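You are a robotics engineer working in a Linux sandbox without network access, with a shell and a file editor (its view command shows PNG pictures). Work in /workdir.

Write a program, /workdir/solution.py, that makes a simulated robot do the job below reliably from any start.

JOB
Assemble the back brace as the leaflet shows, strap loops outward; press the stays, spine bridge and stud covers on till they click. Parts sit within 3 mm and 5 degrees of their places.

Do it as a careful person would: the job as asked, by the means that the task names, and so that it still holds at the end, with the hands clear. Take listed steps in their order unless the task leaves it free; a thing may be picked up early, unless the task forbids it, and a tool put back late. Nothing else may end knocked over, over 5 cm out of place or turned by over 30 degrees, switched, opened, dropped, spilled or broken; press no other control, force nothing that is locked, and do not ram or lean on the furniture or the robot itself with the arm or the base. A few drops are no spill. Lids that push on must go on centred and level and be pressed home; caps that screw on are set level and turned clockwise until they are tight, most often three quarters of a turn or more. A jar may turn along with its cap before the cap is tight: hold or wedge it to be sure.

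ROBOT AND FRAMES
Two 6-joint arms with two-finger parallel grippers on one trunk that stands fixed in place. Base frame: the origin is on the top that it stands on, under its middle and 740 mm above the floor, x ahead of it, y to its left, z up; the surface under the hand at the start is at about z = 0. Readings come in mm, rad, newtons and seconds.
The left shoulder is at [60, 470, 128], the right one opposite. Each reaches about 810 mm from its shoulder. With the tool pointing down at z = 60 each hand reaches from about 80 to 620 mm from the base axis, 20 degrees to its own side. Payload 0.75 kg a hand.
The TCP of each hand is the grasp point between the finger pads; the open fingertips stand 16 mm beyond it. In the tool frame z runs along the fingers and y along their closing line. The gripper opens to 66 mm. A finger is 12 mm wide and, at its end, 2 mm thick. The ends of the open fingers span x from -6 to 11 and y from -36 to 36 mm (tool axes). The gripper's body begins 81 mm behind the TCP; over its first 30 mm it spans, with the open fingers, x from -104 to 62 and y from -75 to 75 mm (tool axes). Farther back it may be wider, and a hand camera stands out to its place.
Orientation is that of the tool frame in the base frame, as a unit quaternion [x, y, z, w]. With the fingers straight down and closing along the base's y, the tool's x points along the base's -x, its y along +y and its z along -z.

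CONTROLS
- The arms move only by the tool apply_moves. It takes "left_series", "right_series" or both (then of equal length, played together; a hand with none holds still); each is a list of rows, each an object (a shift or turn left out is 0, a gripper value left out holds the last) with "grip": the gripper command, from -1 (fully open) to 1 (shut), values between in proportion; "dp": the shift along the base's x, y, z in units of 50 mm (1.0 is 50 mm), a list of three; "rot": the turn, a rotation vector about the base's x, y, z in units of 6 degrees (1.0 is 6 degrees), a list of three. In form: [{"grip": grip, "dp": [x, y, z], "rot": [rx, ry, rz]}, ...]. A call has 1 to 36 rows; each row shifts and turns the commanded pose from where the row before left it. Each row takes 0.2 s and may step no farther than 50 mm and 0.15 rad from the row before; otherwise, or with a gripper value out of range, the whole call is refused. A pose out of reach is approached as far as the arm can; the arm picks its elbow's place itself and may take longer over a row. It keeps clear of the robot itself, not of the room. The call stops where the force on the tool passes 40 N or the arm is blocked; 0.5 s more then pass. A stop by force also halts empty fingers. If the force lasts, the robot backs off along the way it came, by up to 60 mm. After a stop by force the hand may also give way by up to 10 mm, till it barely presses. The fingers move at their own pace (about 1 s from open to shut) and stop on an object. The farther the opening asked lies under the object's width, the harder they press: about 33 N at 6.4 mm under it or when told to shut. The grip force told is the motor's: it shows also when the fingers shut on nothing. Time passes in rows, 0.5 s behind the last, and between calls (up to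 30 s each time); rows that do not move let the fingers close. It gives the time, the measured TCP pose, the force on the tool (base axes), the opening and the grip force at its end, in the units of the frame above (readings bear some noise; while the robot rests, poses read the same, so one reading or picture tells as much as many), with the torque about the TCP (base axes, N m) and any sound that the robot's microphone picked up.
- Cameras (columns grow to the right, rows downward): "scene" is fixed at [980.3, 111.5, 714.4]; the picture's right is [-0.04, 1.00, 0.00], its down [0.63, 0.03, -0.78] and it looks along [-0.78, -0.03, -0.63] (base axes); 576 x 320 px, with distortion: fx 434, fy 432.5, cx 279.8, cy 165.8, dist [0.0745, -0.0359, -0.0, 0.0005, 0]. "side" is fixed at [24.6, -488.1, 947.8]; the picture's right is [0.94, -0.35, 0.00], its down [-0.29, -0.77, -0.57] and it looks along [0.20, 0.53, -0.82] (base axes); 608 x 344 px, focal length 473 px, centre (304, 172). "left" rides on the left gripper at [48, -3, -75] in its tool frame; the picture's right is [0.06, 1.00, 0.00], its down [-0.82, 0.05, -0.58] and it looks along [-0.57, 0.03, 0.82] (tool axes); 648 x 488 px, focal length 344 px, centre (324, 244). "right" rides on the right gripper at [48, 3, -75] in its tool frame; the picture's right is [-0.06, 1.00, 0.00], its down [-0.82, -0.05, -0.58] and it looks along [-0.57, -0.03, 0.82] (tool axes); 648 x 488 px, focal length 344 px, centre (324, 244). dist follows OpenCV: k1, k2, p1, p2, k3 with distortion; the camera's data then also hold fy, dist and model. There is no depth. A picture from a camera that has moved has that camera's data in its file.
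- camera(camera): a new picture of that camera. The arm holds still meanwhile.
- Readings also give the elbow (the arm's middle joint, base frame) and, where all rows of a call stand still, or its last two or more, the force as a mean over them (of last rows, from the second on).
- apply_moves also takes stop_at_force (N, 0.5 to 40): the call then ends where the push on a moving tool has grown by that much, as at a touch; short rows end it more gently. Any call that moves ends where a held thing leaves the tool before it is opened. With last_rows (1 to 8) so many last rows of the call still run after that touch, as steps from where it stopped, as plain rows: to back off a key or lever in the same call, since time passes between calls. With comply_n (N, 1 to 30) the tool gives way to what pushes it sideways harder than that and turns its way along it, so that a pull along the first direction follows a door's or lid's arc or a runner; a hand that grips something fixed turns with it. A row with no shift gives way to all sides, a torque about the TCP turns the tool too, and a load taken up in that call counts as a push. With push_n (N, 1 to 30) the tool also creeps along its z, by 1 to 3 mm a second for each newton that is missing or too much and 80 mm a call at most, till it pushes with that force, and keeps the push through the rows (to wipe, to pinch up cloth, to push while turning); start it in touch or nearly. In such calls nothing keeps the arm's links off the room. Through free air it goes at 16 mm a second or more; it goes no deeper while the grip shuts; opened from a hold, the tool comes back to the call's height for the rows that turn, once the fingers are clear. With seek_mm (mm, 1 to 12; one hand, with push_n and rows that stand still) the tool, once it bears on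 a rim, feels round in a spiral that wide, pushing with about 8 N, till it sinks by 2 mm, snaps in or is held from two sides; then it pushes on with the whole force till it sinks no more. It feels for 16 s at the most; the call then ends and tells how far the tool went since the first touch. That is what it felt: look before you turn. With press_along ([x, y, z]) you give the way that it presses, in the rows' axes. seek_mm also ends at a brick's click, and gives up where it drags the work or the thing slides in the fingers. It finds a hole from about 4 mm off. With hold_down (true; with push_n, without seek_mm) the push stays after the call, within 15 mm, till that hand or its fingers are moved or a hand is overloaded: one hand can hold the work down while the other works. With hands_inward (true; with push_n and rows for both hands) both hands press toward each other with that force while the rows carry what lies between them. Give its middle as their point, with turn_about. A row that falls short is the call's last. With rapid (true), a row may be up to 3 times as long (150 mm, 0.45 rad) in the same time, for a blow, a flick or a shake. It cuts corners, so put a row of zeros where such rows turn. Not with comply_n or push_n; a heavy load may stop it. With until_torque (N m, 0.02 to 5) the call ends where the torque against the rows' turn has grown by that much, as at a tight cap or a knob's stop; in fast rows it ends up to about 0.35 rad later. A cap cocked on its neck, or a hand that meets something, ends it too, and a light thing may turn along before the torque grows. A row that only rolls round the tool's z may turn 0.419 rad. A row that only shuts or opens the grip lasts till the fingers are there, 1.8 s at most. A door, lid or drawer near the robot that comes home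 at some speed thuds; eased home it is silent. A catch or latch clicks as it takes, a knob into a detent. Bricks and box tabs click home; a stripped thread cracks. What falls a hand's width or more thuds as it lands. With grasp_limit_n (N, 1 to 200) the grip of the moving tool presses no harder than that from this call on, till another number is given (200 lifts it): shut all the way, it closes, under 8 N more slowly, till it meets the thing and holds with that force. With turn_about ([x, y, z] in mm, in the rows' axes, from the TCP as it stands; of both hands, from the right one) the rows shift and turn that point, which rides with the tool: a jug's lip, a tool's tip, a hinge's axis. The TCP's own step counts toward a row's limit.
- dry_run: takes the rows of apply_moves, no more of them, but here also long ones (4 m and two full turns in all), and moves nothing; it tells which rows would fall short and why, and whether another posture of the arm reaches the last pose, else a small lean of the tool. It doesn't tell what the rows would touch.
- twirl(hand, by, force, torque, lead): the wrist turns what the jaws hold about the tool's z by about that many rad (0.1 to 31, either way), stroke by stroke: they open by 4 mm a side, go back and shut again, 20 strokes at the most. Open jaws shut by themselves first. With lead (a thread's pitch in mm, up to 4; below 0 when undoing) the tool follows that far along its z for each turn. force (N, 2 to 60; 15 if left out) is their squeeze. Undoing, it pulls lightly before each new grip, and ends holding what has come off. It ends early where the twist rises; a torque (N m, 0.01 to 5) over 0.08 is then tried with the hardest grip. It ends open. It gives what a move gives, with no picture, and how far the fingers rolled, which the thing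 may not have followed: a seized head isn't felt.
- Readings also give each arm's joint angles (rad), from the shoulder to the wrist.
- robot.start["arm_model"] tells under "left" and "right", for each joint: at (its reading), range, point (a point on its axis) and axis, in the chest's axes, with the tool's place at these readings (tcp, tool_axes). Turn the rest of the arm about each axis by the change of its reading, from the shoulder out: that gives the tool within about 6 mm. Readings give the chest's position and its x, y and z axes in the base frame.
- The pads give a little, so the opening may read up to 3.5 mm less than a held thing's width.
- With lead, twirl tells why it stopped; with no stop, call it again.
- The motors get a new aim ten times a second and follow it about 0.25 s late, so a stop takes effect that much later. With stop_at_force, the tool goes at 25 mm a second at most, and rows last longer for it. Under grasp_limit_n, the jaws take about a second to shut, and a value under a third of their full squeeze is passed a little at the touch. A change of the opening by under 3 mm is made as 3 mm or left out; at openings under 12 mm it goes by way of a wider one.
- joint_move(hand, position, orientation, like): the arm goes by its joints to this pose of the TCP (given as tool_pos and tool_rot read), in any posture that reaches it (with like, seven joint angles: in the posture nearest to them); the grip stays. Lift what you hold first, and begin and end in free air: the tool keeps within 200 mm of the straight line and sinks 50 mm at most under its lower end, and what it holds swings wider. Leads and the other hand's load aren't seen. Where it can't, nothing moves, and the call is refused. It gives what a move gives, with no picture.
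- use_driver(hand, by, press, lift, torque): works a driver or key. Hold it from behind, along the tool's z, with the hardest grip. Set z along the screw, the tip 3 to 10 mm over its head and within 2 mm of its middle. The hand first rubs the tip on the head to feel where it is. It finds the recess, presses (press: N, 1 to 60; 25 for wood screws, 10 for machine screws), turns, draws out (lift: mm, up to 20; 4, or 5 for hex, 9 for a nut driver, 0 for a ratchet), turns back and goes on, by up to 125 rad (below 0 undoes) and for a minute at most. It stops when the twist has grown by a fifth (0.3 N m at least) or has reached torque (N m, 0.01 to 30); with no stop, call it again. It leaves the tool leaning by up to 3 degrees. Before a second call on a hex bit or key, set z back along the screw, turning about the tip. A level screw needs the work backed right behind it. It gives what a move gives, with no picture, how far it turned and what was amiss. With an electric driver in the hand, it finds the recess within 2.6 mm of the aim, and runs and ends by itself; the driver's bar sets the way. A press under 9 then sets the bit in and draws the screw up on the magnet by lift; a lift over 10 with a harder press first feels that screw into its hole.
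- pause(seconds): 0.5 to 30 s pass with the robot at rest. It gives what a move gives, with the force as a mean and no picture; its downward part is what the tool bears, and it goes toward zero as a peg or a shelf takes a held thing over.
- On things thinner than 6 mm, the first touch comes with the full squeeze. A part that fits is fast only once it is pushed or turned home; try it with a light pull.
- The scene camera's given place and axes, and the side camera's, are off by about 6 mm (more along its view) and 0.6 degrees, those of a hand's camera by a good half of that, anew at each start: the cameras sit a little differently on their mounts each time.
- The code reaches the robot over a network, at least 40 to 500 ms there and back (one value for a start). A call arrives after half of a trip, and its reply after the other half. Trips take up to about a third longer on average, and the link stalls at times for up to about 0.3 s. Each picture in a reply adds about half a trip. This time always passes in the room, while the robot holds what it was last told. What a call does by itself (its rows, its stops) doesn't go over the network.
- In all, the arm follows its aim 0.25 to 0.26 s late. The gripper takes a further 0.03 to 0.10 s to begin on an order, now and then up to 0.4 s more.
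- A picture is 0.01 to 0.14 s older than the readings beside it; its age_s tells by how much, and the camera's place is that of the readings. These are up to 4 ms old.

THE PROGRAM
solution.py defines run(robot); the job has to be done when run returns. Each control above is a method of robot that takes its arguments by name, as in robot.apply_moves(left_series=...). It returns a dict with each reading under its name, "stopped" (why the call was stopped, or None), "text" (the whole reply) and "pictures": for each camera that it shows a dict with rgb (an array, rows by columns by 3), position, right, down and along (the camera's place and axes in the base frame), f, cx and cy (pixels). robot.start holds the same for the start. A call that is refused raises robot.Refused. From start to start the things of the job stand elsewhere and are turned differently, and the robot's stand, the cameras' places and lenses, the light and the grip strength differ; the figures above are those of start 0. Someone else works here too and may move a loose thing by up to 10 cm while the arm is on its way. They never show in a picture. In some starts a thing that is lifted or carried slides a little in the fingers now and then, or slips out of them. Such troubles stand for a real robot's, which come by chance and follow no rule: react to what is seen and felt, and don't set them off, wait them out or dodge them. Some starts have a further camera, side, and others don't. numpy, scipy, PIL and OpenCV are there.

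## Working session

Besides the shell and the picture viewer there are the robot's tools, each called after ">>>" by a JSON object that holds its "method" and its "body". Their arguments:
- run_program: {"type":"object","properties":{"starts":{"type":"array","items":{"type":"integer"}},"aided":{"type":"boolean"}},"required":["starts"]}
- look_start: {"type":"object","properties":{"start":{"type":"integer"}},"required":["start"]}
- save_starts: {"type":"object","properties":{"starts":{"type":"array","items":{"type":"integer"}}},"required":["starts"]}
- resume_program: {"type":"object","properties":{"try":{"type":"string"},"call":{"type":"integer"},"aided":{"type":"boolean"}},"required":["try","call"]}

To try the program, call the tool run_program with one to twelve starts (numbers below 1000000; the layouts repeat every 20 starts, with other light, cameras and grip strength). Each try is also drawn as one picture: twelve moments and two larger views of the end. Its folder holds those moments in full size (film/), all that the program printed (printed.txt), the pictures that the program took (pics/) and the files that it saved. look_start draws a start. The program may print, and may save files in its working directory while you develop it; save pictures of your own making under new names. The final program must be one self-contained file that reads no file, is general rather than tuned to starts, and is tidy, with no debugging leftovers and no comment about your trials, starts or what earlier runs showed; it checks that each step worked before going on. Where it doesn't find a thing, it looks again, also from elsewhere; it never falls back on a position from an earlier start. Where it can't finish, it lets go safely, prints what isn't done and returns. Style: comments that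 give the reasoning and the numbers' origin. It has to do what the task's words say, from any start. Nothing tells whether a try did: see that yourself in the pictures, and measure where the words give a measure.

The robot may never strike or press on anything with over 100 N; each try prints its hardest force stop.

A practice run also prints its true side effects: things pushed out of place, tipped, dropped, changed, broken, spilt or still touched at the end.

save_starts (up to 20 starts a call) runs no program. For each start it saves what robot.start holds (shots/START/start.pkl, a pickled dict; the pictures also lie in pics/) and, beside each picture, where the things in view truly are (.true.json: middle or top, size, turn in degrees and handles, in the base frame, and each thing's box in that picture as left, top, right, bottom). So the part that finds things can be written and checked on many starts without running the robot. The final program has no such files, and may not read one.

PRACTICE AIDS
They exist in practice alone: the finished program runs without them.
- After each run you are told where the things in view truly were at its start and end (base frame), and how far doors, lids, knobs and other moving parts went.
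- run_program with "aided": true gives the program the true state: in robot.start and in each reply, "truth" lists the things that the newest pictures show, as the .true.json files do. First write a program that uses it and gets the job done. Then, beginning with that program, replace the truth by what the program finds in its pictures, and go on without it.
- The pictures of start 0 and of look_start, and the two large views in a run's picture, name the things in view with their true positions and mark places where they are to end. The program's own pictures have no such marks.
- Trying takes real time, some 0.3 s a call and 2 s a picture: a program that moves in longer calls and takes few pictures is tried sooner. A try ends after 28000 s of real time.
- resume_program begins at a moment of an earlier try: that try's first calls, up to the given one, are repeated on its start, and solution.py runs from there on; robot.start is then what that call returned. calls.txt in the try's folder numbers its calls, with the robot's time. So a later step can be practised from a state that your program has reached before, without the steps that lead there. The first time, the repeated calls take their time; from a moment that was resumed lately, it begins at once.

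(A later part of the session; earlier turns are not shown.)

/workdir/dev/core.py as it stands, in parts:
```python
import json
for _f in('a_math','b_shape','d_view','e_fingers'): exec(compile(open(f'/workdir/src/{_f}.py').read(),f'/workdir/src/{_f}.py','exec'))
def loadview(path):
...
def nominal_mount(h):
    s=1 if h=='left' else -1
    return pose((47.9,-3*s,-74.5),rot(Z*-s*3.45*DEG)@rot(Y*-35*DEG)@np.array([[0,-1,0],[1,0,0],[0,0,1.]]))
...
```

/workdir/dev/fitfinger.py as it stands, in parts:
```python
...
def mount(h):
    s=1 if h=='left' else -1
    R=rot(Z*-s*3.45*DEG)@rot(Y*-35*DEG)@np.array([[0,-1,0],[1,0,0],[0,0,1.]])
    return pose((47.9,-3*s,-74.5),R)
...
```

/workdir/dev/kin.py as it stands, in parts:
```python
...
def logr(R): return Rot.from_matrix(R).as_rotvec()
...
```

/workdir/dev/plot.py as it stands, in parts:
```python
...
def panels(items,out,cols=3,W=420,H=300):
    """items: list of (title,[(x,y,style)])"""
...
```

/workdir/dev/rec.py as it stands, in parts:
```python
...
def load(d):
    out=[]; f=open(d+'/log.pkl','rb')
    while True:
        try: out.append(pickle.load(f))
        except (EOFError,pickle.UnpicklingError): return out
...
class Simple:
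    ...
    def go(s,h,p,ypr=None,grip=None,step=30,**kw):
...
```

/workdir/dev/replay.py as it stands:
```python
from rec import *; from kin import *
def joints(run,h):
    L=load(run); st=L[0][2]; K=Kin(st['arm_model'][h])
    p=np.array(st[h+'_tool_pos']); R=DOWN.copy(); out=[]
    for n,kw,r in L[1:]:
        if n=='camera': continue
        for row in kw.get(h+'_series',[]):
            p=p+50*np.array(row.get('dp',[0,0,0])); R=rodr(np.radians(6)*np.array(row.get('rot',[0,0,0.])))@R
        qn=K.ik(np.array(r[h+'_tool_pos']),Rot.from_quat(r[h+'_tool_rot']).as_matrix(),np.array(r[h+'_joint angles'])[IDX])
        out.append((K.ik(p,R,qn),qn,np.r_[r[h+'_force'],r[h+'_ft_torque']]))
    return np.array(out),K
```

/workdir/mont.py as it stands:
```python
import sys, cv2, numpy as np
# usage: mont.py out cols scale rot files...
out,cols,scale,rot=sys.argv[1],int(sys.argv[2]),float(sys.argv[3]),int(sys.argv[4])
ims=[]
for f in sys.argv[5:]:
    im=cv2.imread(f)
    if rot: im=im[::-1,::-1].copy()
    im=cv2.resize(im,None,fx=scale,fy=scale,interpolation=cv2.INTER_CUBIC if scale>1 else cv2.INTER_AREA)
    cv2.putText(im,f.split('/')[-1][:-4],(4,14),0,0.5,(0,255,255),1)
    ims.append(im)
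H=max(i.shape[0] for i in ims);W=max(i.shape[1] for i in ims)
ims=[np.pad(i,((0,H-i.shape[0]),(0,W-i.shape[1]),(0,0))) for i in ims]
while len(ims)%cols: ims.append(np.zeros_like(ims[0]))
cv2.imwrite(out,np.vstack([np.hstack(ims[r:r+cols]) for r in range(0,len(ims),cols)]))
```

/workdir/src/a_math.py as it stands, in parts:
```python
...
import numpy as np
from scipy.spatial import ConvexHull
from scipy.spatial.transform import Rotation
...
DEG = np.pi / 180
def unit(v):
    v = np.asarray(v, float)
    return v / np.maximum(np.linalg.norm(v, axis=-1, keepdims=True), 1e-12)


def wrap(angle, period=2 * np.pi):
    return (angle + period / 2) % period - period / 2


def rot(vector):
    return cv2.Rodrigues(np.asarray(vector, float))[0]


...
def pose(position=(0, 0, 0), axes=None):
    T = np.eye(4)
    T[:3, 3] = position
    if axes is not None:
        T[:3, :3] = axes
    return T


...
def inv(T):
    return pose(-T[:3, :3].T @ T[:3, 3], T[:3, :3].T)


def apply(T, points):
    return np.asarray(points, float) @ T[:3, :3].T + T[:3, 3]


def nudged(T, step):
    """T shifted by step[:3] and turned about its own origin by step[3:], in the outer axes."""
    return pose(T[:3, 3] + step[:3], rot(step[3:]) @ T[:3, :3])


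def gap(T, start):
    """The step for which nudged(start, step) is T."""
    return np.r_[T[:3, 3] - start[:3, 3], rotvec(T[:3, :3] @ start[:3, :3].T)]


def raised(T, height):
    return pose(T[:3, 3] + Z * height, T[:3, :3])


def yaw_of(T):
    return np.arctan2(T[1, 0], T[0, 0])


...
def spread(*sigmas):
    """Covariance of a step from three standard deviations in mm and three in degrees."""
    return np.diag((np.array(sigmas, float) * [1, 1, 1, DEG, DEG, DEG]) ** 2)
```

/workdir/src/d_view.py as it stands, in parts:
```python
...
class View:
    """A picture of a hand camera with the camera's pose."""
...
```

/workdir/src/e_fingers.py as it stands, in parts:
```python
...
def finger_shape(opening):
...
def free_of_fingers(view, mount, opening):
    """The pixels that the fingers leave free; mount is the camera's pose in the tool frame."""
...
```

View /tmp/a.png

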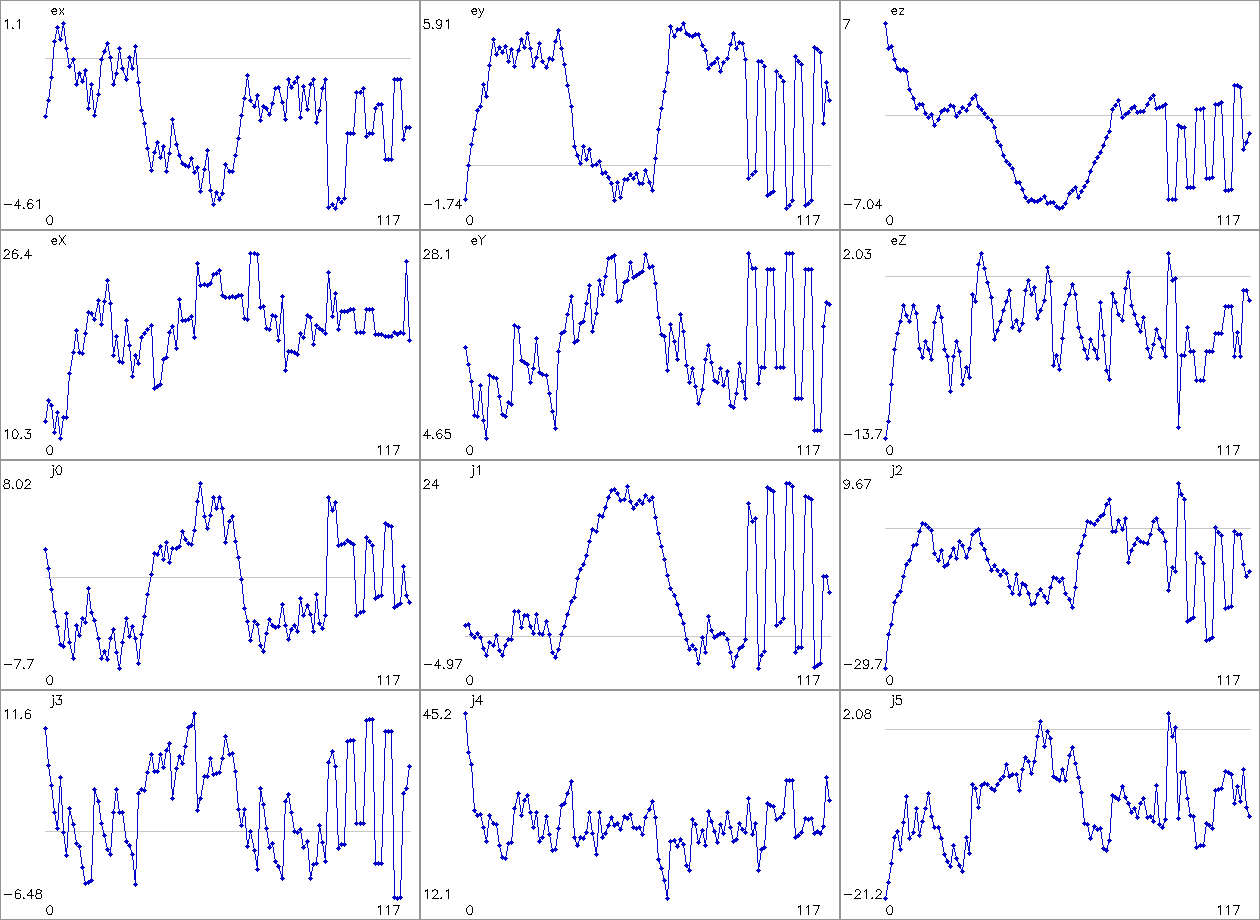

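```bash
cd /workdir && cat > /tmp/h.py <<'EOF'
import sys; sys.path.insert(0,'dev')
from core import *; from rec import *; from kin import *
np.set_printoptions(precision=2,suppress=True,linewidth=200)
L=load('runs/004_start0'); h='left'; K=Kin(L[0][2]['arm_model'][h]); E=[]
for (n0,k0,r0),(n,kw,r) in zip(L[1:],L[2:]):
    if n=='camera':
        j=r['pictures'][h]; U,_,V=np.linalg.svd(np.array([j['right'],j['down'],j['along']]).T)
        T=pose(j['position'],U@V)@inv(nominal_mount(h)); T0=pose(r0[h+'_tool_pos'],Rot.from_quat(r0[h+'_tool_rot']).as_matrix())
        T1=pose(*K.fk(np.array(r0[h+'_joint angles'])[IDX]))
        E.append(np.r_[gap(T0,T),gap(T1,T)]*([1,1,1,1000,1000,1000]*2))
E=np.array(E); print(E[:6]);print(E[-10:]); print(E[:34].std(0),E[-10:].std(0)); print(j); print(r['text']); print(r0['text'])
EOF
python /tmp/h.py
```

```text
[[-0.32  0.2   0.14  1.13  1.04  0.1   0.18  0.27 -0.24  0.9   0.44  0.76]
 [-0.04 -0.08  0.25 -0.05 -1.16  1.16  0.53 -0.24  0.83 -1.41 -1.16  1.16]
 [ 0.   -0.51  0.09  0.53  0.22  0.82 -0.16 -0.78  0.67 -1.54 -1.12 -0.72]
 [-0.16 -0.42  0.26 -0.54  0.37  1.06 -0.74 -0.74 -0.09 -0.43  1.75  0.01]
 [ 0.03 -0.32  0.27 -0.13  0.49  0.53 -0.51 -0.25 -0.19  0.9   1.19 -0.29]
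 [-0.09 -0.34  0.22  0.23 -0.52  0.56 -0.26 -0.66  0.54 -1.59 -0.33 -0.25]]
[[-0.08 -0.37  0.45 -0.12  0.38  0.78  0.4  -0.13  0.36 -1.27 -0.38 -0.56]
 [-0.64  0.09 -0.14 -0.91 -1.1   0.07 -0.92 -0.04 -0.22  0.05  0.69 -0.65]
 [-0.17 -0.56  0.09  1.34 -1.52 -0.72  0.2  -0.51  0.17 -0.52 -0.18 -0.8 ]
 [-0.17 -1.06 -0.42  0.01  3.99  1.61 -0.38 -1.34 -0.   -1.95  3.05 -0.35]
 [-0.11 -0.5  -0.27 -1.86  1.37 -1.4   0.04 -0.28 -0.4  -2.11  0.04 -0.72]
 [-0.25  0.13 -0.04 -1.1   0.68  0.48 -0.    0.26 -0.09 -0.98  0.76  1.18]
 [-0.04 -0.63 -0.15 -2.78 -0.53 -0.91  0.18 -0.47 -0.67 -1.55 -0.09  0.7 ]
 [ 0.33 -0.06 -0.15 -0.48 -2.71  4.84  0.29 -0.7   0.41 -2.62 -3.79  2.34]
 [-0.16 -0.37  0.26 -1.12 -0.52 -0.83  0.19 -0.44 -0.01 -0.39 -0.78 -0.92]
 [-0.05  0.2  -0.26 -3.25 -2.4  -0.32  0.19  0.5  -0.03 -1.2  -1.54  2.2 ]]
[0.36 0.4  0.35 1.99 2.36 2.01 0.41 0.45 0.49 2.21 2.23 1.56] [0.23 0.38 0.25 1.29 1.87 1.72 0.37 0.49 0.31 0.79 1.65 1.2 ]
{'position': array([330.3, 130.8, 167.3]), 'right': array([-0.06,  1.  , -0.  ]), 'down': array([0.71, 0.04, 0.7 ]), 'along': array([ 0.7 ,  0.04, -0.71]), 'f': 344.0, 'cx': 324.0, 'cy': 244.0, 'age_s': 0.038}
t: 182.4
left_tool_pos: [372.2, 133.4, 102.6]
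left_tool_rot: [0.007, 0.997, 0.004, 0.078]
left_force: [-1.0, 0.7, 0.2]
left_mean force: [-0.35, 0.8, 0.61]
left_ft_torque: [0.04, 0.03, -0.02]
left_grip_width: 65.5
left_grip_force: 0.0
left_joint angles: [0.876, 0.333, 0.0, 1.55, -0.134, 1.166, 0.909]
left_elbow: [159.2, 350.9, 392.0]
right_tool_pos: [247.9, -381.6, 268.1]
right_tool_rot: [0.001, 1.0, 0.007, 0.001]
right_force: [-0.6, 0.5, 0.9]
right_mean force: [-0.05, 0.05, 0.07]
right_ft_torque: [0.02, 0.0, 0.02]
right_grip_width: 66.0
right_grip_force: 0.0
right_joint angles: [0.428, -0.494, 0.0, 1.906, 0.012, 1.723, 0.431]
right_elbow: [-21.8, -506.9, 420.1]
chest position: [0.2, 0.1, 128.0]
chest axes: [[1.0, 0.0, 0.0], [0.0, 1.0, 0.0], [0.0, 0.0, 1.0]]
t: 161.7
left_tool_pos: [373.3, 133.7, 104.1]
left_tool_rot: [0.007, 0.997, 0.002, 0.079]
left_force: [-0.9, 0.5, 0.0]
left_mean force: [-0.34, 0.96, 1.05]
left_ft_torque: [0.03, 0.06, -0.06]
left_grip_width: 65.5
left_grip_force: 0.0
left_joint angles: [0.874, 0.33, 0.0, 1.55, -0.134, 1.166, 0.908]
left_elbow: [158.0, 352.0, 392.9]
right_tool_pos: [247.9, -381.6, 268.1]
right_tool_rot: [0.001, 1.0, 0.007, 0.001]
right_force: [-0.2, 0.4, 0.1]
right_mean force: [-0.07, -0.03, -0.09]
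right_ft_torque: [0.0, 0.02, -0.02]
right_grip_width: 66.0
right_grip_force: 0.0
right_joint angles: [0.428, -0.494, 0.0, 1.906, 0.012, 1.723, 0.431]
right_elbow: [-21.8, -506.9, 420.1]
chest position: [0.2, 0.1, 128.0]
chest axes: [[1.0, 0.0, 0.0], [0.0, 1.0, 0.0], [0.0, 0.0, 1.0]]
```

```bash
cd /workdir && cat > solution.py <<'EOF'
import sys; sys.path.insert(0,'/workdir/dev')
from rec import *; from kin import *
def run(robot):
    S=Simple(robot); h='left'; K=Kin(robot.start['arm_model'][h])
    S.go(h,[380,140,90],[0,10,0])
    def mv(rows,hold=2): S.robot.apply_moves(left_series=[{'dp':list(np.array(r)/50)} for r in rows]+[{}]*hold)
    mv([],5)
    for k in range(10):
        mv([[0,0,20]]); mv([[0,0,-20]])
    for k in range(10):
        mv([[0,0,20]]); mv([[0,0,-2]]*10)
    for k in range(40): mv([[0,0,-.05*(-1)**k]])
    for k in range(20): mv([[0,0,-2]])
    for k in range(10): mv([[0,0,0]])
EOF
```

```text
(no output)
```

>>> {"method": "run_program", "body": {"starts": [0], "aided": true}}

```text
start 0: the program ran to its end; ended at 174 s after 112 calls; force stops 0; side effects: none; picture: runs/006_start0/film.png
truly, at the start (base frame, mm): pulley carrier middle [405.0, -128.0, 24.0], turned -90.0 degrees; lace pulley middle [171.0, 56.0, 4.0], turned 90.0 degrees; lace pulley middle [262.0, -242.0, 13.0], turned -96.0 degrees; lace pulley middle [116.0, -140.0, 4.0], turned -172.0 degrees; pulley cover middle [405.0, -215.0, 24.0], turned -90.0 degrees; pulley carrier middle [405.0, 222.0, 24.0], turned -90.0 degrees; lace pulley middle [190.0, -180.0, 13.0], turned 22.0 degrees; lace pulley middle [207.0, -47.0, 13.0], turned 158.0 degrees; lace pulley middle [123.0, -76.0, 4.0], turned -83.0 degrees; pulley cover middle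 [287.0, -298.0, 20.0], turned -103.0 degrees; short stay middle [405.0, 376.0, 21.0], turned -90.0 degrees; long stay middle [405.0, 420.0, 21.0], turned -90.0 degrees; long stay middle [405.0, 332.0, 21.0], turned -90.0 degrees; short stay middle [405.0, 288.0, 21.0], turned -90.0 degrees; stud cover middle [153.0, 215.0, 6.0], turned 79.0 degrees; stud cover middle [291.0, 339.0, 15.0], turned -84.0 degrees
truly, at the end (base frame, mm): pulley carrier middle [405.0, -128.0, 24.0], turned -90.0 degrees; lace pulley middle [171.0, 56.0, 4.0], turned 90.0 degrees; lace pulley middle [262.0, -242.0, 13.0], turned -96.0 degrees; lace pulley middle [116.0, -140.0, 4.0], turned -172.0 degrees; pulley cover middle [405.0, -215.0, 24.0], turned -90.0 degrees; pulley carrier middle [405.0, 222.0, 24.0], turned -90.0 degrees; lace pulley middle [190.0, -180.0, 13.0], turned 22.0 degrees; lace pulley middle [207.0, -47.0, 13.0], turned 158.0 degrees; lace pulley middle [123.0, -76.0, 4.0], turned -83.0 degrees; pulley cover middle [287.0, -298.0, 20.0], turned -103.0 degrees; short stay middle [405.0, 376.0, 21.0], turned -90.0 degrees; long stay middle [405.0, 420.0, 21.0], turned -90.0 degrees; long stay middle [405.0, 332.0, 21.0], turned -90.0 degrees; short stay middle [405.0, 288.0, 21.0], turned -90.0 degrees; stud cover middle [153.0, 215.0, 6.0], turned 79.0 degrees; stud cover middle [291.0, 339.0, 15.0], turned -84.0 degrees
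```

```bash
cd /workdir && sed -i 's/005_start0/006_start0/' /tmp/h.py; cat > /tmp/h.py <<'EOF'
import sys; sys.path.insert(0,'dev')
from replay import *; from plot import *
np.set_printoptions(precision=1,suppress=True,linewidth=200)
O,K=joints('runs/006_start0','left')
E=[];C=[]
for qc,qr,f in O:
    pc,Rc=K.fk(qc); pr,Rr=K.fk(qr); E.append(np.r_[pr-pc,logr(Rr@Rc.T)*1000])
E=np.array(E); n=np.arange(len(E))
D=(O[:,1]-O[:,0])*1000
panels([('e%s'%'xyzXYZ'[i],[(n,E[:,i],1)]) for i in range(6)]+[('j%d'%i,[(n,D[:,i],1)]) for i in range(6)],'/tmp/a.png',H=230)
EOF
python /tmp/h.py
```

```text
(no output)
```

View /tmp/a.png

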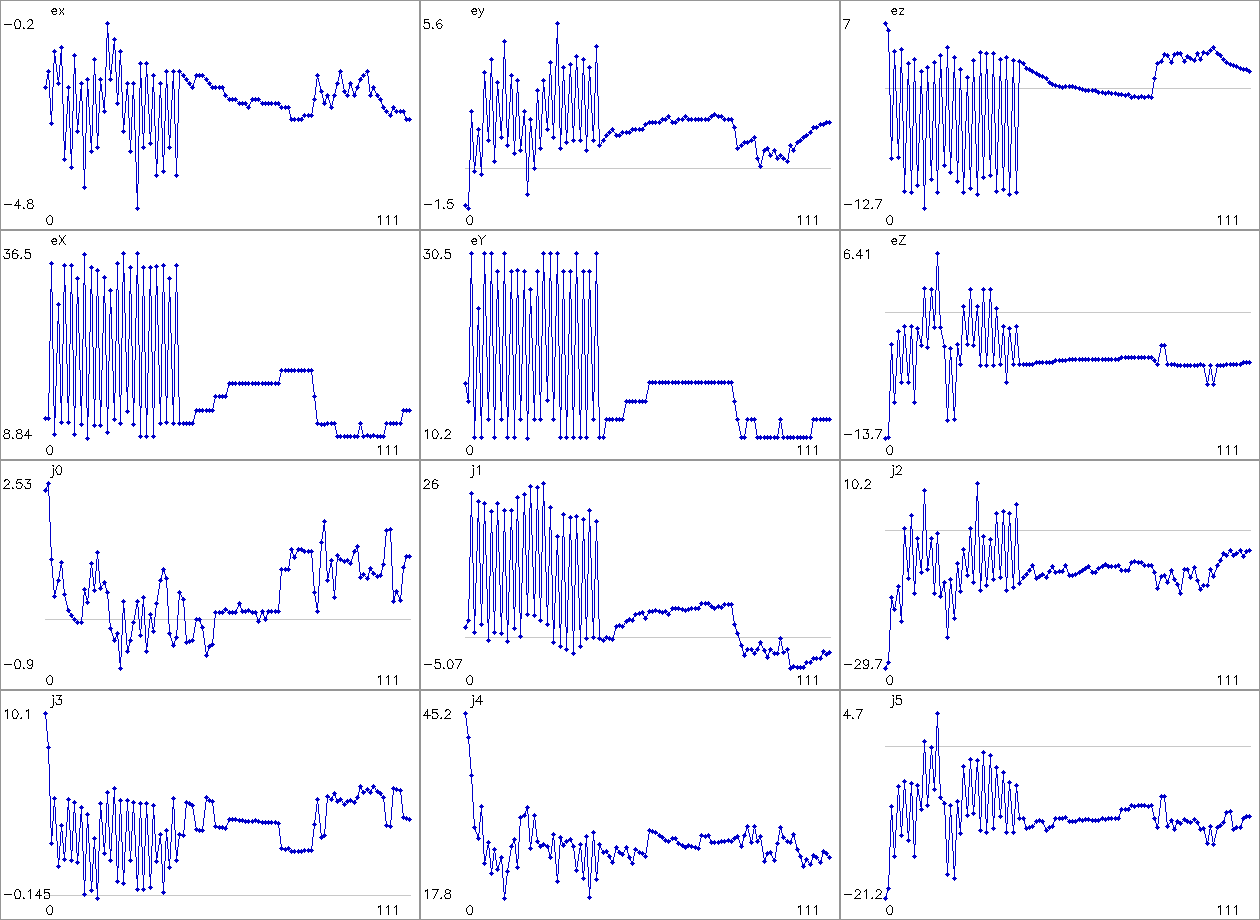

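```bash
cd /workdir && python mont.py /tmp/m.png 5 0.45 1 $(for s in 0 1 2 3 4 5 6 7 8 9 10 11 12 13 14 15 16 17 18 19; do echo shots/$s/pics/000_right.png; done)
```

```text
(no output)
```

View /tmp/m.png

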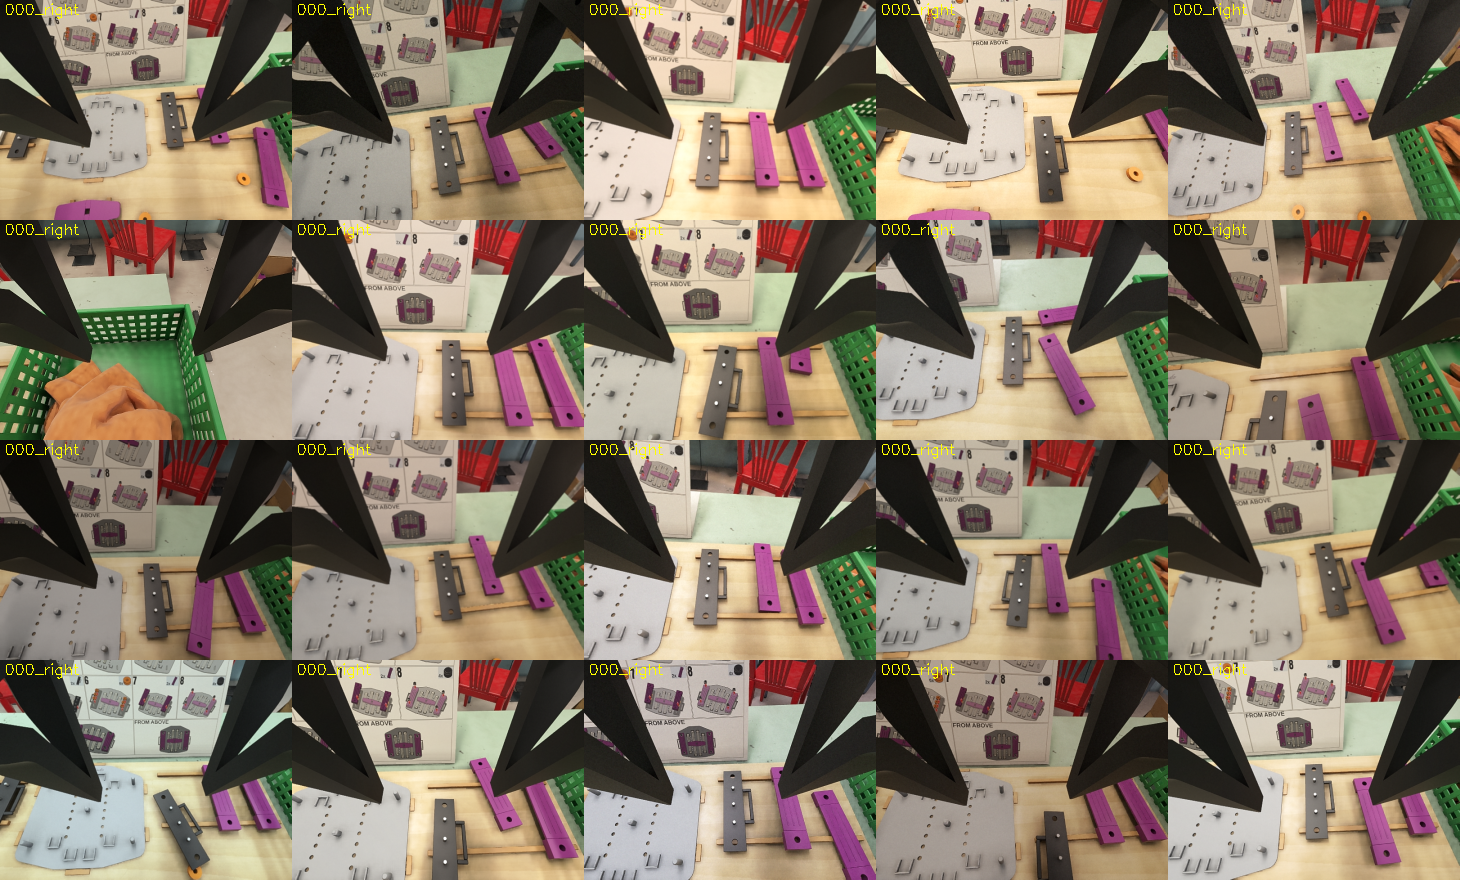

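```bash
cd /workdir && cat > src/f_arm.py <<'EOF'
# ----------------------------------------------------------------------------------------------
# An arm: its kinematics, what its readings get wrong, and moves that allow for its friction.
# ----------------------------------------------------------------------------------------------

DOWN = np.diag([-1.0, 1.0, -1.0])  # fingers straight down, closing along y
FULL_OPENING = 66.0
WRIST_REACH = 566.0  # shoulder to wrist; the controller stretches the arm to about 575
ROW_SHIFT, ROW_TURN = 35.0, 0.14  # below the 50 mm and 0.15 rad that a row may step
# A moving joint trails its command by its friction over its stiffness, and all rest a little off
# it for their weight (rad, shoulder to wrist; read off slow sweeps to and fro).
FRICTION = np.array([4.0, 12.5, 8.0, 4.0, 4.0, 5.0]) / 1000
SAG = np.array([0.0, 12.0, -8.0, 0.0, 25.0, 0.0]) / 1000


def orthonormal(columns):
    left, _, right = np.linalg.svd(np.transpose(columns))
    return left @ right


def leaning(yaw=0.0, pitch=0.0):
    """Tool axes, turned by yaw from DOWN, with the fingertips swung away from the camera by pitch."""
    return rot(Z * yaw) @ rot(-Y * pitch) @ DOWN


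def turning(axes, points, about):
    """The step of a pose at `about` for a unit turn round each axis: one column each."""
    return np.vstack([np.cross(axes, about - points).T, np.transpose(axes)])


class Chain:
    """The six joints as robot.start["arm_model"] gives them."""

    def __init__(self, model, chest):
        self.used = [i for i, (low, high) in enumerate(model["range"]) if low < high]
        self.at, self.range, self.points, self.axes = (
            np.array(model[key], float)[self.used] for key in ("at", "range", "point", "axis"))
        self.points, self.axes = self.points + chest, unit(self.axes)
        self.tool = pose(np.add(model["tcp"], chest), orthonormal(model["tool_axes"]))
        self.shoulder = self.points[1]
        self.wrist = apply(inv(self.tool), self.points[4])

    def forward(self, joints):
        """The tool's pose, and each joint's axis and a point on it."""
        T, axes, points = np.eye(4), np.empty((6, 3)), np.empty((6, 3))
        for i, (axis, point) in enumerate(zip(self.axes, self.points)):
            axes[i], points[i] = T[:3, :3] @ axis, apply(T, point)
            turn = rot(axis * (joints[i] - self.at[i]))
            T = T @ pose(point - turn @ point, turn)
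        return T @ self.tool, axes, points

    def inverse(self, target, joints):
        """Newton's method from the given joints on."""
        for _ in range(40):
            T, axes, points = self.forward(joints)
            step = np.linalg.solve(turning(axes, points, T[:3, 3]), gap(target, T))
            largest = np.abs(step).max()
            joints = joints + step * min(1, 0.4 / max(largest, 1e-9))
            if largest < 1e-4:
                break
        return joints

    def stretch(self, target):
        return np.linalg.norm(apply(target, self.wrist) - self.shoulder)

    def posture(self, target):
        """The joints that reach the pose with the elbow up, or None."""
        if not 170 < self.stretch(target) < WRIST_REACH:
            return None
        out, now = apply(target, self.wrist) - self.shoulder, self.points[4] - self.shoulder
        swing = wrap(np.arctan2(out[1], out[0]) - np.arctan2(now[1], now[0]))
        joints = self.at + np.eye(6)[0] * swing * self.axes[0, 2]
        T, axes, _ = self.forward(joints)
        joints[5] += wrap(yaw_of(target) - yaw_of(T)) * np.sign(axes[5, 2])
        joints = self.inverse(target, joints)
        joints[5] = wrap(joints[5])
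        free = (joints > self.range[:, 0] + 0.12) & (joints < self.range[:, 1] - 0.12)
        return joints if free.all() and joints[4] > 0.3 else None


class Arm:
    """Poses are true ones, in the frame in which the panel is located, unless they are called read."""

    # Unknown at the start: zero errors of the joints, the shift and turn of the arm's stand, and
    # that of the camera on its mount.  The spreads follow the robot's data (2 to 6 degrees in all).
    DOUBT = np.r_[np.array([1.2, 1.0, 1.0, 3.0, 2.0, 3.0]) * DEG, [6.0] * 3, [0.4 * DEG] * 3]

    def __init__(self, robot, hand):
        self.robot, self.hand = robot, hand
        self.side = 1 if hand == "left" else -1
        start = robot.start
        self.chain = Chain(start["arm_model"][hand], np.array(start["chest position"]))
        self.errors = np.zeros(18)
        self.sightings = []
        self.joints = self.chain.at
        self.note(start)
        self.sag = SAG.copy()
        self.forget_aim()
        self.asked_opening = self.opening
        self.find_mount(start["pictures"].get(hand) or robot.camera(camera=hand)["pictures"][hand])

    # Readings and their errors.

    def note(self, reply):
        read = pose(reply[self.hand + "_tool_pos"], Rotation.from_quat(reply[self.hand + "_tool_rot"]).as_matrix())
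        self.joints = self.chain.inverse(read, np.array(reply[self.hand + "_joint angles"])[self.chain.used])
        self.opening = reply[self.hand + "_grip_width"]
        self.force = np.array(reply[self.hand + "_force"])
        self.reply = reply

    def stand(self):
        shoulder = pose(self.chain.shoulder)
        return nudged(shoulder, self.errors[6:12]) @ inv(shoulder)

    def tool(self, joints=None):
        return self.stand() @ self.chain.forward((self.joints if joints is None else joints) + self.errors[:6])[0]

    def rates(self, joints, about):
        """The step of a pose that rides with the tool at `about`, for a unit turn of each joint."""
        _, axes, points = self.chain.forward(joints + self.errors[:6])
        stand = self.stand()
        return turning(axes @ stand[:3, :3].T, apply(stand, points), about)

    def solve(self, target, near=None):
        """The readings at which the tool truly has that pose."""
        target = inv(self.stand()) @ target
        if near is not None:
            return self.chain.inverse(target, near + self.errors[:6]) - self.errors[:6]
        joints = self.chain.posture(target)
        return None if joints is None else joints - self.errors[:6]

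    def stretch(self, target):
        return self.chain.stretch(inv(self.stand()) @ target)

    # The camera.

    def find_mount(self, picture):
        """The camera's true pose on the gripper, from where it sees the fingers."""
        camera = pose(picture["position"], orthonormal([picture[key] for key in ("right", "down", "along")]))
        self.read_mount = inv(self.chain.forward(self.joints)[0]) @ camera
        guess = inv(self.read_mount)
        lever = np.eye(6)
        lever[:, 3:] = turning(np.eye(3), np.zeros(3), guess[:3, 3])
        fit = Fit([View(picture, np.eye(4))], [(finger_shape(self.opening), np.eye(4))], guess,
                  lever @ spread(2.2, 2.2, 4.5, 0.35, 0.35, 0.35) @ lever.T)
        self.finger_mount = inv(fit.pose)
        self.covariance = np.diag(np.r_[self.DOUBT ** 2, np.diag(spread(0.4, 0.4, 0.6, 0.2, 0.2, 0.2))])
        self.prior = np.linalg.inv(self.covariance)

    def camera(self, joints):
        """The camera's pose, and its step for each of the unknown errors."""
        tool = self.tool(joints)
        camera = tool @ nudged(self.finger_mount, self.errors[12:])
        about = camera[:3, 3]
        stand = np.c_[np.eye(6, 3), turning(np.eye(3), self.chain.shoulder, about)]
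        return camera, np.c_[self.rates(joints, about), stand, np.kron(np.eye(2), tool[:3, :3])]

    def look(self):
        picture = self.robot.camera(camera=self.hand)["pictures"][self.hand]
        camera = pose(picture["position"], orthonormal([picture[key] for key in ("right", "down", "along")]))
        joints = self.chain.inverse(camera @ inv(self.read_mount), self.joints)
        view = View(picture, self.camera(joints)[0])
        view.arm, view.joints, view.opening = self, joints, self.opening
        view.free = free_of_fingers(view, self.finger_mount, self.opening)
        return view

    # Moving.

    def forget_aim(self):
        """After a stop the commanded pose is unknown; it lies within the friction of the readings."""
        self.command = self.joints - self.sag
        self.aim = self.chain.forward(self.command)[0]

    def send(self, commands, opening=None, rest=1, shift=ROW_SHIFT, **options):
        """Takes the commanded joints through the given ones.  Tells whether it got to the end."""
        rows = []
        for command in commands:
            step = gap(self.chain.forward(command)[0], self.aim)
            turn = max(np.linalg.norm(step[3:]), np.abs(command - self.command).max())
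            count = int(max(np.linalg.norm(step[:3]) / shift, turn / ROW_TURN) * 1.1) + 1
            for joints in np.linspace(self.command, command, count + 1)[1:]:
                aim = self.chain.forward(joints)[0]
                step = gap(aim, self.aim)
                rows.append({"dp": list(step[:3] / 50), "rot": list(step[3:] / (6 * DEG))})
                self.aim = aim
            self.command = command
        rows += [{} for _ in range(rest)]
        if opening is not None:
            self.asked_opening = opening
            rows[0]["grip"] = 1 - 2 * opening / FULL_OPENING
        for first in range(0, len(rows), 36):
            self.note(self.robot.apply_moves(**{self.hand + "_series": rows[first:first + 36]}, **options))
            if self.reply["stopped"]:
                self.forget_aim()
                return False
        return True

    def follow(self, path, **options):
        """Takes the readings through the given joints: each command leads by its joint's friction."""
        commands, before = [], self.joints
        for joints in path:
            lead = FRICTION * np.clip((joints - before) / (0.3 * FRICTION), -1, 1)
            commands.append(joints - self.sag + lead)
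            went, before = joints - before, joints
        done = self.send(commands, **options)
        if done:
            slid = np.abs(went) > 2 * FRICTION
            self.sag += np.clip(self.joints - path[-1], -0.01, 0.01) * np.where(slid, 0.5, 0.2)
        return done

    def straight(self, target, pitch=20.0):
        """Joints along the straight line from the tool to the target."""
        start, path = self.tool(), [self.joints]
        step = gap(target, start)
        count = int(np.linalg.norm(step[:3]) / pitch) + 1
        for share in np.arange(1, count + 1) / count:
            path.append(self.solve(nudged(start, step * share), path[-1]))
        return path[1:]

    def slide(self, target, **options):
        return self.follow(self.straight(target), **options)

    def step(self, target, point=TIP):
        """A short step on, in which no joint turns back: that would first have to cross its play.
        Position counts most, then the turn about the vertical (at 60 mm), then the tilt."""
        now = self.tool()
        about = pose(apply(now, point))
        weights = np.array([1, 1, 1, 25, 25, 60.0])
        error = gap(target @ inv(now) @ about, about) * weights
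        rates = self.rates(self.joints, about[:3, 3]) * weights[:, None] * self.way
        amounts = nnls(np.vstack([rates, 8 * np.eye(6)]), np.r_[error, np.zeros(6)])[0]
        return self.send([self.command + amounts * self.way])

    def settle(self, target, point=TIP, height=12.0, tolerance=0.35, opening=None):
        """Comes down on the target from `height` above, with all joints turning one way each."""
        final = self.solve(target, self.joints)
        # Shoulder, elbow and wrist turn as going down needs; the forearm can undo the waist.
        self.way = np.array([1, 1, 1, 1, -1, 1.0])
        rates = self.rates(final, target[:3, 3])
        self.way[3] = -np.sign(rates[:2, 0] @ rates[:2, 3])
        spare = self.way * np.array([5.0, 0, 10.0, 8.0, 0, 12.0]) / 1000
        above = self.solve(raised(target, height), final) - spare
        self.follow([above - self.way * 2.4 * FRICTION, above], opening=opening)
        for share in (0.45, 0.15):
            self.step(self.tool(final + (above - final) * share), point)
        for _ in range(3):
            self.step(target, point)
            miss = apply(self.tool(), point) - apply(target, point)
            if np.linalg.norm(miss[:2]) < tolerance and miss[2] < 0.7:
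                break
        return miss
EOF
sed -i 's/^from scipy.spatial import ConvexHull/from scipy.optimize import nnls\nfrom scipy.spatial import ConvexHull/' src/a_math.py
sed -i "s/for _f in('a_math','b_shape','d_view','e_fingers')/import glob,os\nfor _f in [os.path.basename(p)[:-3] for p in sorted(glob.glob('\/workdir\/src\/*.py'))]/" dev/core.py; head -4 dev/core.py
cat > solution.py <<'EOF'
import sys; sys.path.insert(0,'/workdir/dev')
from core import *; from rec import Rec
import pickle
np.set_printoptions(precision=2,suppress=True,linewidth=200)
def run(robot):
    robot=Rec(robot); rng=np.random.default_rng(1); out=[]
    A={h:Arm(robot,h) for h in('left','right')}
    for h,o in(('left','right'),('right','left')):
        a=A[h]; b=A[o]; b.follow([b.solve(pose((250,b.side*380,260),leaning()))])
        for i in range(14):
            while True:
                T=pose((rng.uniform(320,440),a.side*rng.uniform(-30,180),90),leaning(rng.choice([0,0,-a.side*1.5]),rng.uniform(0,.35)))
                if a.solve(T) is not None: break
            a.follow([a.solve(raised(T,40))]); n=robot.n
            m=a.settle(T); n=robot.n-n; e=gap(a.tool(),T)[3:]/DEG; ms=[]
            for k in(2,4,6):
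                a.step(raised(T,-k)); ms+=list(apply(a.tool(),TIP)-apply(raised(T,-k),TIP))
            print(h[0],n,round(a.stretch(T)),m,e,np.array(ms),(a.sag*1000).round()); out.append(np.r_[m,e,ms])
    print(np.sqrt((np.array(out)**2).mean(0)))
    for d in(570,580,590,600):
        a=A['right']; T=pose((60+d*.7,-470+d*.714,-72+128+200-128),leaning()); T[2,3]=60
        s=a.chain.stretch(T); st=gap(T,a.aim); print(s,robot.dry_run(right_series=[{'dp':list(st[:3]/50),'rot':list(st[3:]/6/DEG)}])['text'][:200])
EOF
```

```text
import json
import glob,os
for _f in [os.path.basename(p)[:-3] for p in sorted(glob.glob('/workdir/src/*.py'))]: exec(compile(open(f'/workdir/src/{_f}.py').read(),f'/workdir/src/{_f}.py','exec'))
def loadview(path):
```

>>> {"method": "run_program", "body": {"starts": [0], "aided": true}}

```text
start 0: the program crashed; ended at 146 s after 106 calls; force stops 0; side effects: none; picture: runs/007_start0/film.png
truly, at the start (base frame, mm): pulley carrier middle [405.0, -128.0, 24.0], turned -90.0 degrees; lace pulley middle [171.0, 56.0, 4.0], turned 90.0 degrees; lace pulley middle [262.0, -242.0, 13.0], turned -96.0 degrees; lace pulley middle [116.0, -140.0, 4.0], turned -172.0 degrees; pulley cover middle [405.0, -215.0, 24.0], turned -90.0 degrees; pulley carrier middle [405.0, 222.0, 24.0], turned -90.0 degrees; lace pulley middle [190.0, -180.0, 13.0], turned 22.0 degrees; lace pulley middle [207.0, -47.0, 13.0], turned 158.0 degrees; lace pulley middle [123.0, -76.0, 4.0], turned -83.0 degrees; pulley cover middle [287.0, -298.0, 20.0], turned -103.0 degrees; short stay middle [405.0, 376.0, 21.0], turned -90.0 degrees; long stay middle [405.0, 420.0, 21.0], turned -90.0 degrees; long stay middle [405.0, 332.0, 21.0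], turned -90.0 degrees; short stay middle [405.0, 288.0, 21.0], turned -90.0 degrees; stud cover middle [153.0, 215.0, 6.0], turned 79.0 degrees; stud cover middle [291.0, 339.0, 15.0], turned -84.0 degrees
truly, at the end (base frame, mm): pulley carrier middle [405.0, -128.0, 24.0], turned -90.0 degrees; lace pulley middle [171.0, 56.0, 4.0], turned 90.0 degrees; lace pulley middle [262.0, -242.0, 13.0], turned -96.0 degrees; lace pulley middle [116.0, -140.0, 4.0], turned -172.0 degrees; pulley cover middle [405.0, -215.0, 24.0], turned -90.0 degrees; pulley carrier middle [405.0, 222.0, 24.0], turned -90.0 degrees; lace pulley middle [190.0, -180.0, 13.0], turned 22.0 degrees; lace pulley middle [207.0, -47.0, 13.0], turned 158.0 degrees; lace pulley middle [123.0, -76.0, 4.0], turned -83.0 degrees; pulley cover middle [287.0, -298.0, 20.0], turned -103.0 degrees; short stay middle [405.0, 376.0, 21.0], turned -90.0 degrees; long stay middle [405.0, 420.0, 21.0], turned -90.0 degrees; long stay middle [405.0, 332.0, 21.0], turned -90.0 degrees; short stay middle [405.0, 288.0, 21.0], turned -90.0 degrees; stud cover middle [153.0, 215.0, 6.0], turned 79.0 degrees; stud cover middle [291.0, 339.0, 15.0], turned -84.0 degrees
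l 6 423 [-1.43  0.97 -0.88] [ 0.9  -0.67  0.15] [-0.23 -0.5   1.43  0.81 -1.86  1.54  1.51  0.09  0.54] [-2.  8.  2.  4. 18. -4.]
l 6 500 [-0.03  0.56 -2.39] [ 0.55 -0.31  0.2 ] [ 0.73  1.04 -0.99  0.73 -0.5   1.01  0.23  0.1   0.01] [-1. 12.  4.  3. 18. -1.]
l 6 488 [ 0.05 -0.45 -0.79] [ 0.58 -0.87 -0.04] [-0.79  0.68 -1.29 -0.89  0.68  0.51  0.84  0.25  2.02] [-0. 13.  5.  3. 19. -2.]
l 4 531 [-0.26 -0.14 -0.8 ] [ 0.03  0.3  -0.23] [ 0.47  0.21  0.3  -0.83  0.21 -0.4  -0.1  -0.04 -3.09] [-2. 11. 11.  3. 15. -3.]
l 6 504 [-0.65  0.17 -2.18] [ 0.71 -0.44 -0.28] [-0.65 -0.03 -0.28  0.97 -0.97  0.62  0.89 -1.19  0.41] [-2.  7. 16. -6. 12.  2.]
l 6 525 [ 1.15 -0.4  -1.54] [ 1.33 -3.01  0.41] [ 0.31 -0.36  0.26 -0.05 -1.13  1.96 -0.82 -0.06  0.65] [-3. 10. 10. -0. 15. -1.]
l 4 483 [-0.2   0.11  0.41] [-0.02 -0.17  0.11] [-0.   -0.66  0.61 -0.23  0.38 -2.6  -0.13  2.27 -1.9 ] [-1. 12.  3.  4. 23. -3.]
l 5 529 [ 0.07 -0.28 -2.18] [ 0.61 -0.18  0.17] [-0.23 -0.04 -0.37  0.09 -0.56  1.53 -0.31 -0.31 -0.48] [ 0.  7. 11. -6. 15.  5.]
l 6 433 [-0.29 -0.29 -2.22] [ 0.34 -0.31  0.12] [-0.63  0.55 -0.33  0.14 -0.25  0.56 -0.26  0.15  1.46] [-2. 10.  3. -1. 20.  1.]
l 6 473 [-0.19  0.72 -1.3 ] [ 1.12 -0.81  0.35] [-0.29  0.72  0.4   0.64 -0.81  0.6  -0.06  0.13  0.1 ] [ 1. 12.  1. -2. 24.  2.]
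l 6 448 [ 0.7   0.39 -1.99] [ 0.23 -0.62  0.03] [-0.5  -0.61  0.11 -0.67 -0.54  0.52 -0.34 -0.21  1.02] [-4. 11.  2.  5. 22. -6.]
Traceback (most recent call last):
  File "solution.py", line 14, in run
    a.follow([a.solve(raised(T,40))]); n=robot.n
    ~~~~~~~~^^^^^^^^^^^^^^^^^^^^^^^^^
  File "/workdir/src/f_arm.py", line 201, in follow
    lead = FRICTION * np.clip((joints - before) / (0.3 * FRICTION), -1, 1)
                               ~~~~~~~^~~~~~~~
TypeError: unsupported operand type(s) for -: 'NoneType' and 'float'
```

```bash
cd /workdir && cat runs/007_start0/printed.txt | head -20
```

```text
l 6 423 [-1.43  0.97 -0.88] [ 0.9  -0.67  0.15] [-0.23 -0.5   1.43  0.81 -1.86  1.54  1.51  0.09  0.54] [-2.  8.  2.  4. 18. -4.]
l 6 500 [-0.03  0.56 -2.39] [ 0.55 -0.31  0.2 ] [ 0.73  1.04 -0.99  0.73 -0.5   1.01  0.23  0.1   0.01] [-1. 12.  4.  3. 18. -1.]
l 6 488 [ 0.05 -0.45 -0.79] [ 0.58 -0.87 -0.04] [-0.79  0.68 -1.29 -0.89  0.68  0.51  0.84  0.25  2.02] [-0. 13.  5.  3. 19. -2.]
l 4 531 [-0.26 -0.14 -0.8 ] [ 0.03  0.3  -0.23] [ 0.47  0.21  0.3  -0.83  0.21 -0.4  -0.1  -0.04 -3.09] [-2. 11. 11.  3. 15. -3.]
l 6 504 [-0.65  0.17 -2.18] [ 0.71 -0.44 -0.28] [-0.65 -0.03 -0.28  0.97 -0.97  0.62  0.89 -1.19  0.41] [-2.  7. 16. -6. 12.  2.]
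l 6 525 [ 1.15 -0.4  -1.54] [ 1.33 -3.01  0.41] [ 0.31 -0.36  0.26 -0.05 -1.13  1.96 -0.82 -0.06  0.65] [-3. 10. 10. -0. 15. -1.]
l 4 483 [-0.2   0.11  0.41] [-0.02 -0.17  0.11] [-0.   -0.66  0.61 -0.23  0.38 -2.6  -0.13  2.27 -1.9 ] [-1. 12.  3.  4. 23. -3.]
l 5 529 [ 0.07 -0.28 -2.18] [ 0.61 -0.18  0.17] [-0.23 -0.04 -0.37  0.09 -0.56  1.53 -0.31 -0.31 -0.48] [ 0.  7. 11. -6. 15.  5.]
l 6 433 [-0.29 -0.29 -2.22] [ 0.34 -0.31  0.12] [-0.63  0.55 -0.33  0.14 -0.25  0.56 -0.26  0.15  1.46] [-2. 10.  3. -1. 20.  1.]
l 6 473 [-0.19  0.72 -1.3 ] [ 1.12 -0.81  0.35] [-0.29  0.72  0.4   0.64 -0.81  0.6  -0.06  0.13  0.1 ] [ 1. 12.  1. -2. 24.  2.]
l 6 448 [ 0.7   0.39 -1.99] [ 0.23 -0.62  0.03] [-0.5  -0.61  0.11 -0.67 -0.54  0.52 -0.34 -0.21  1.02] [-4. 11.  2.  5. 22. -6.]
Traceback (most recent call last):
  File "solution.py", line 14, in run
    a.follow([a.solve(raised(T,40))]); n=robot.n
    ~~~~~~~~^^^^^^^^^^^^^^^^^^^^^^^^^
  File "/workdir/src/f_arm.py", line 201, in follow
```

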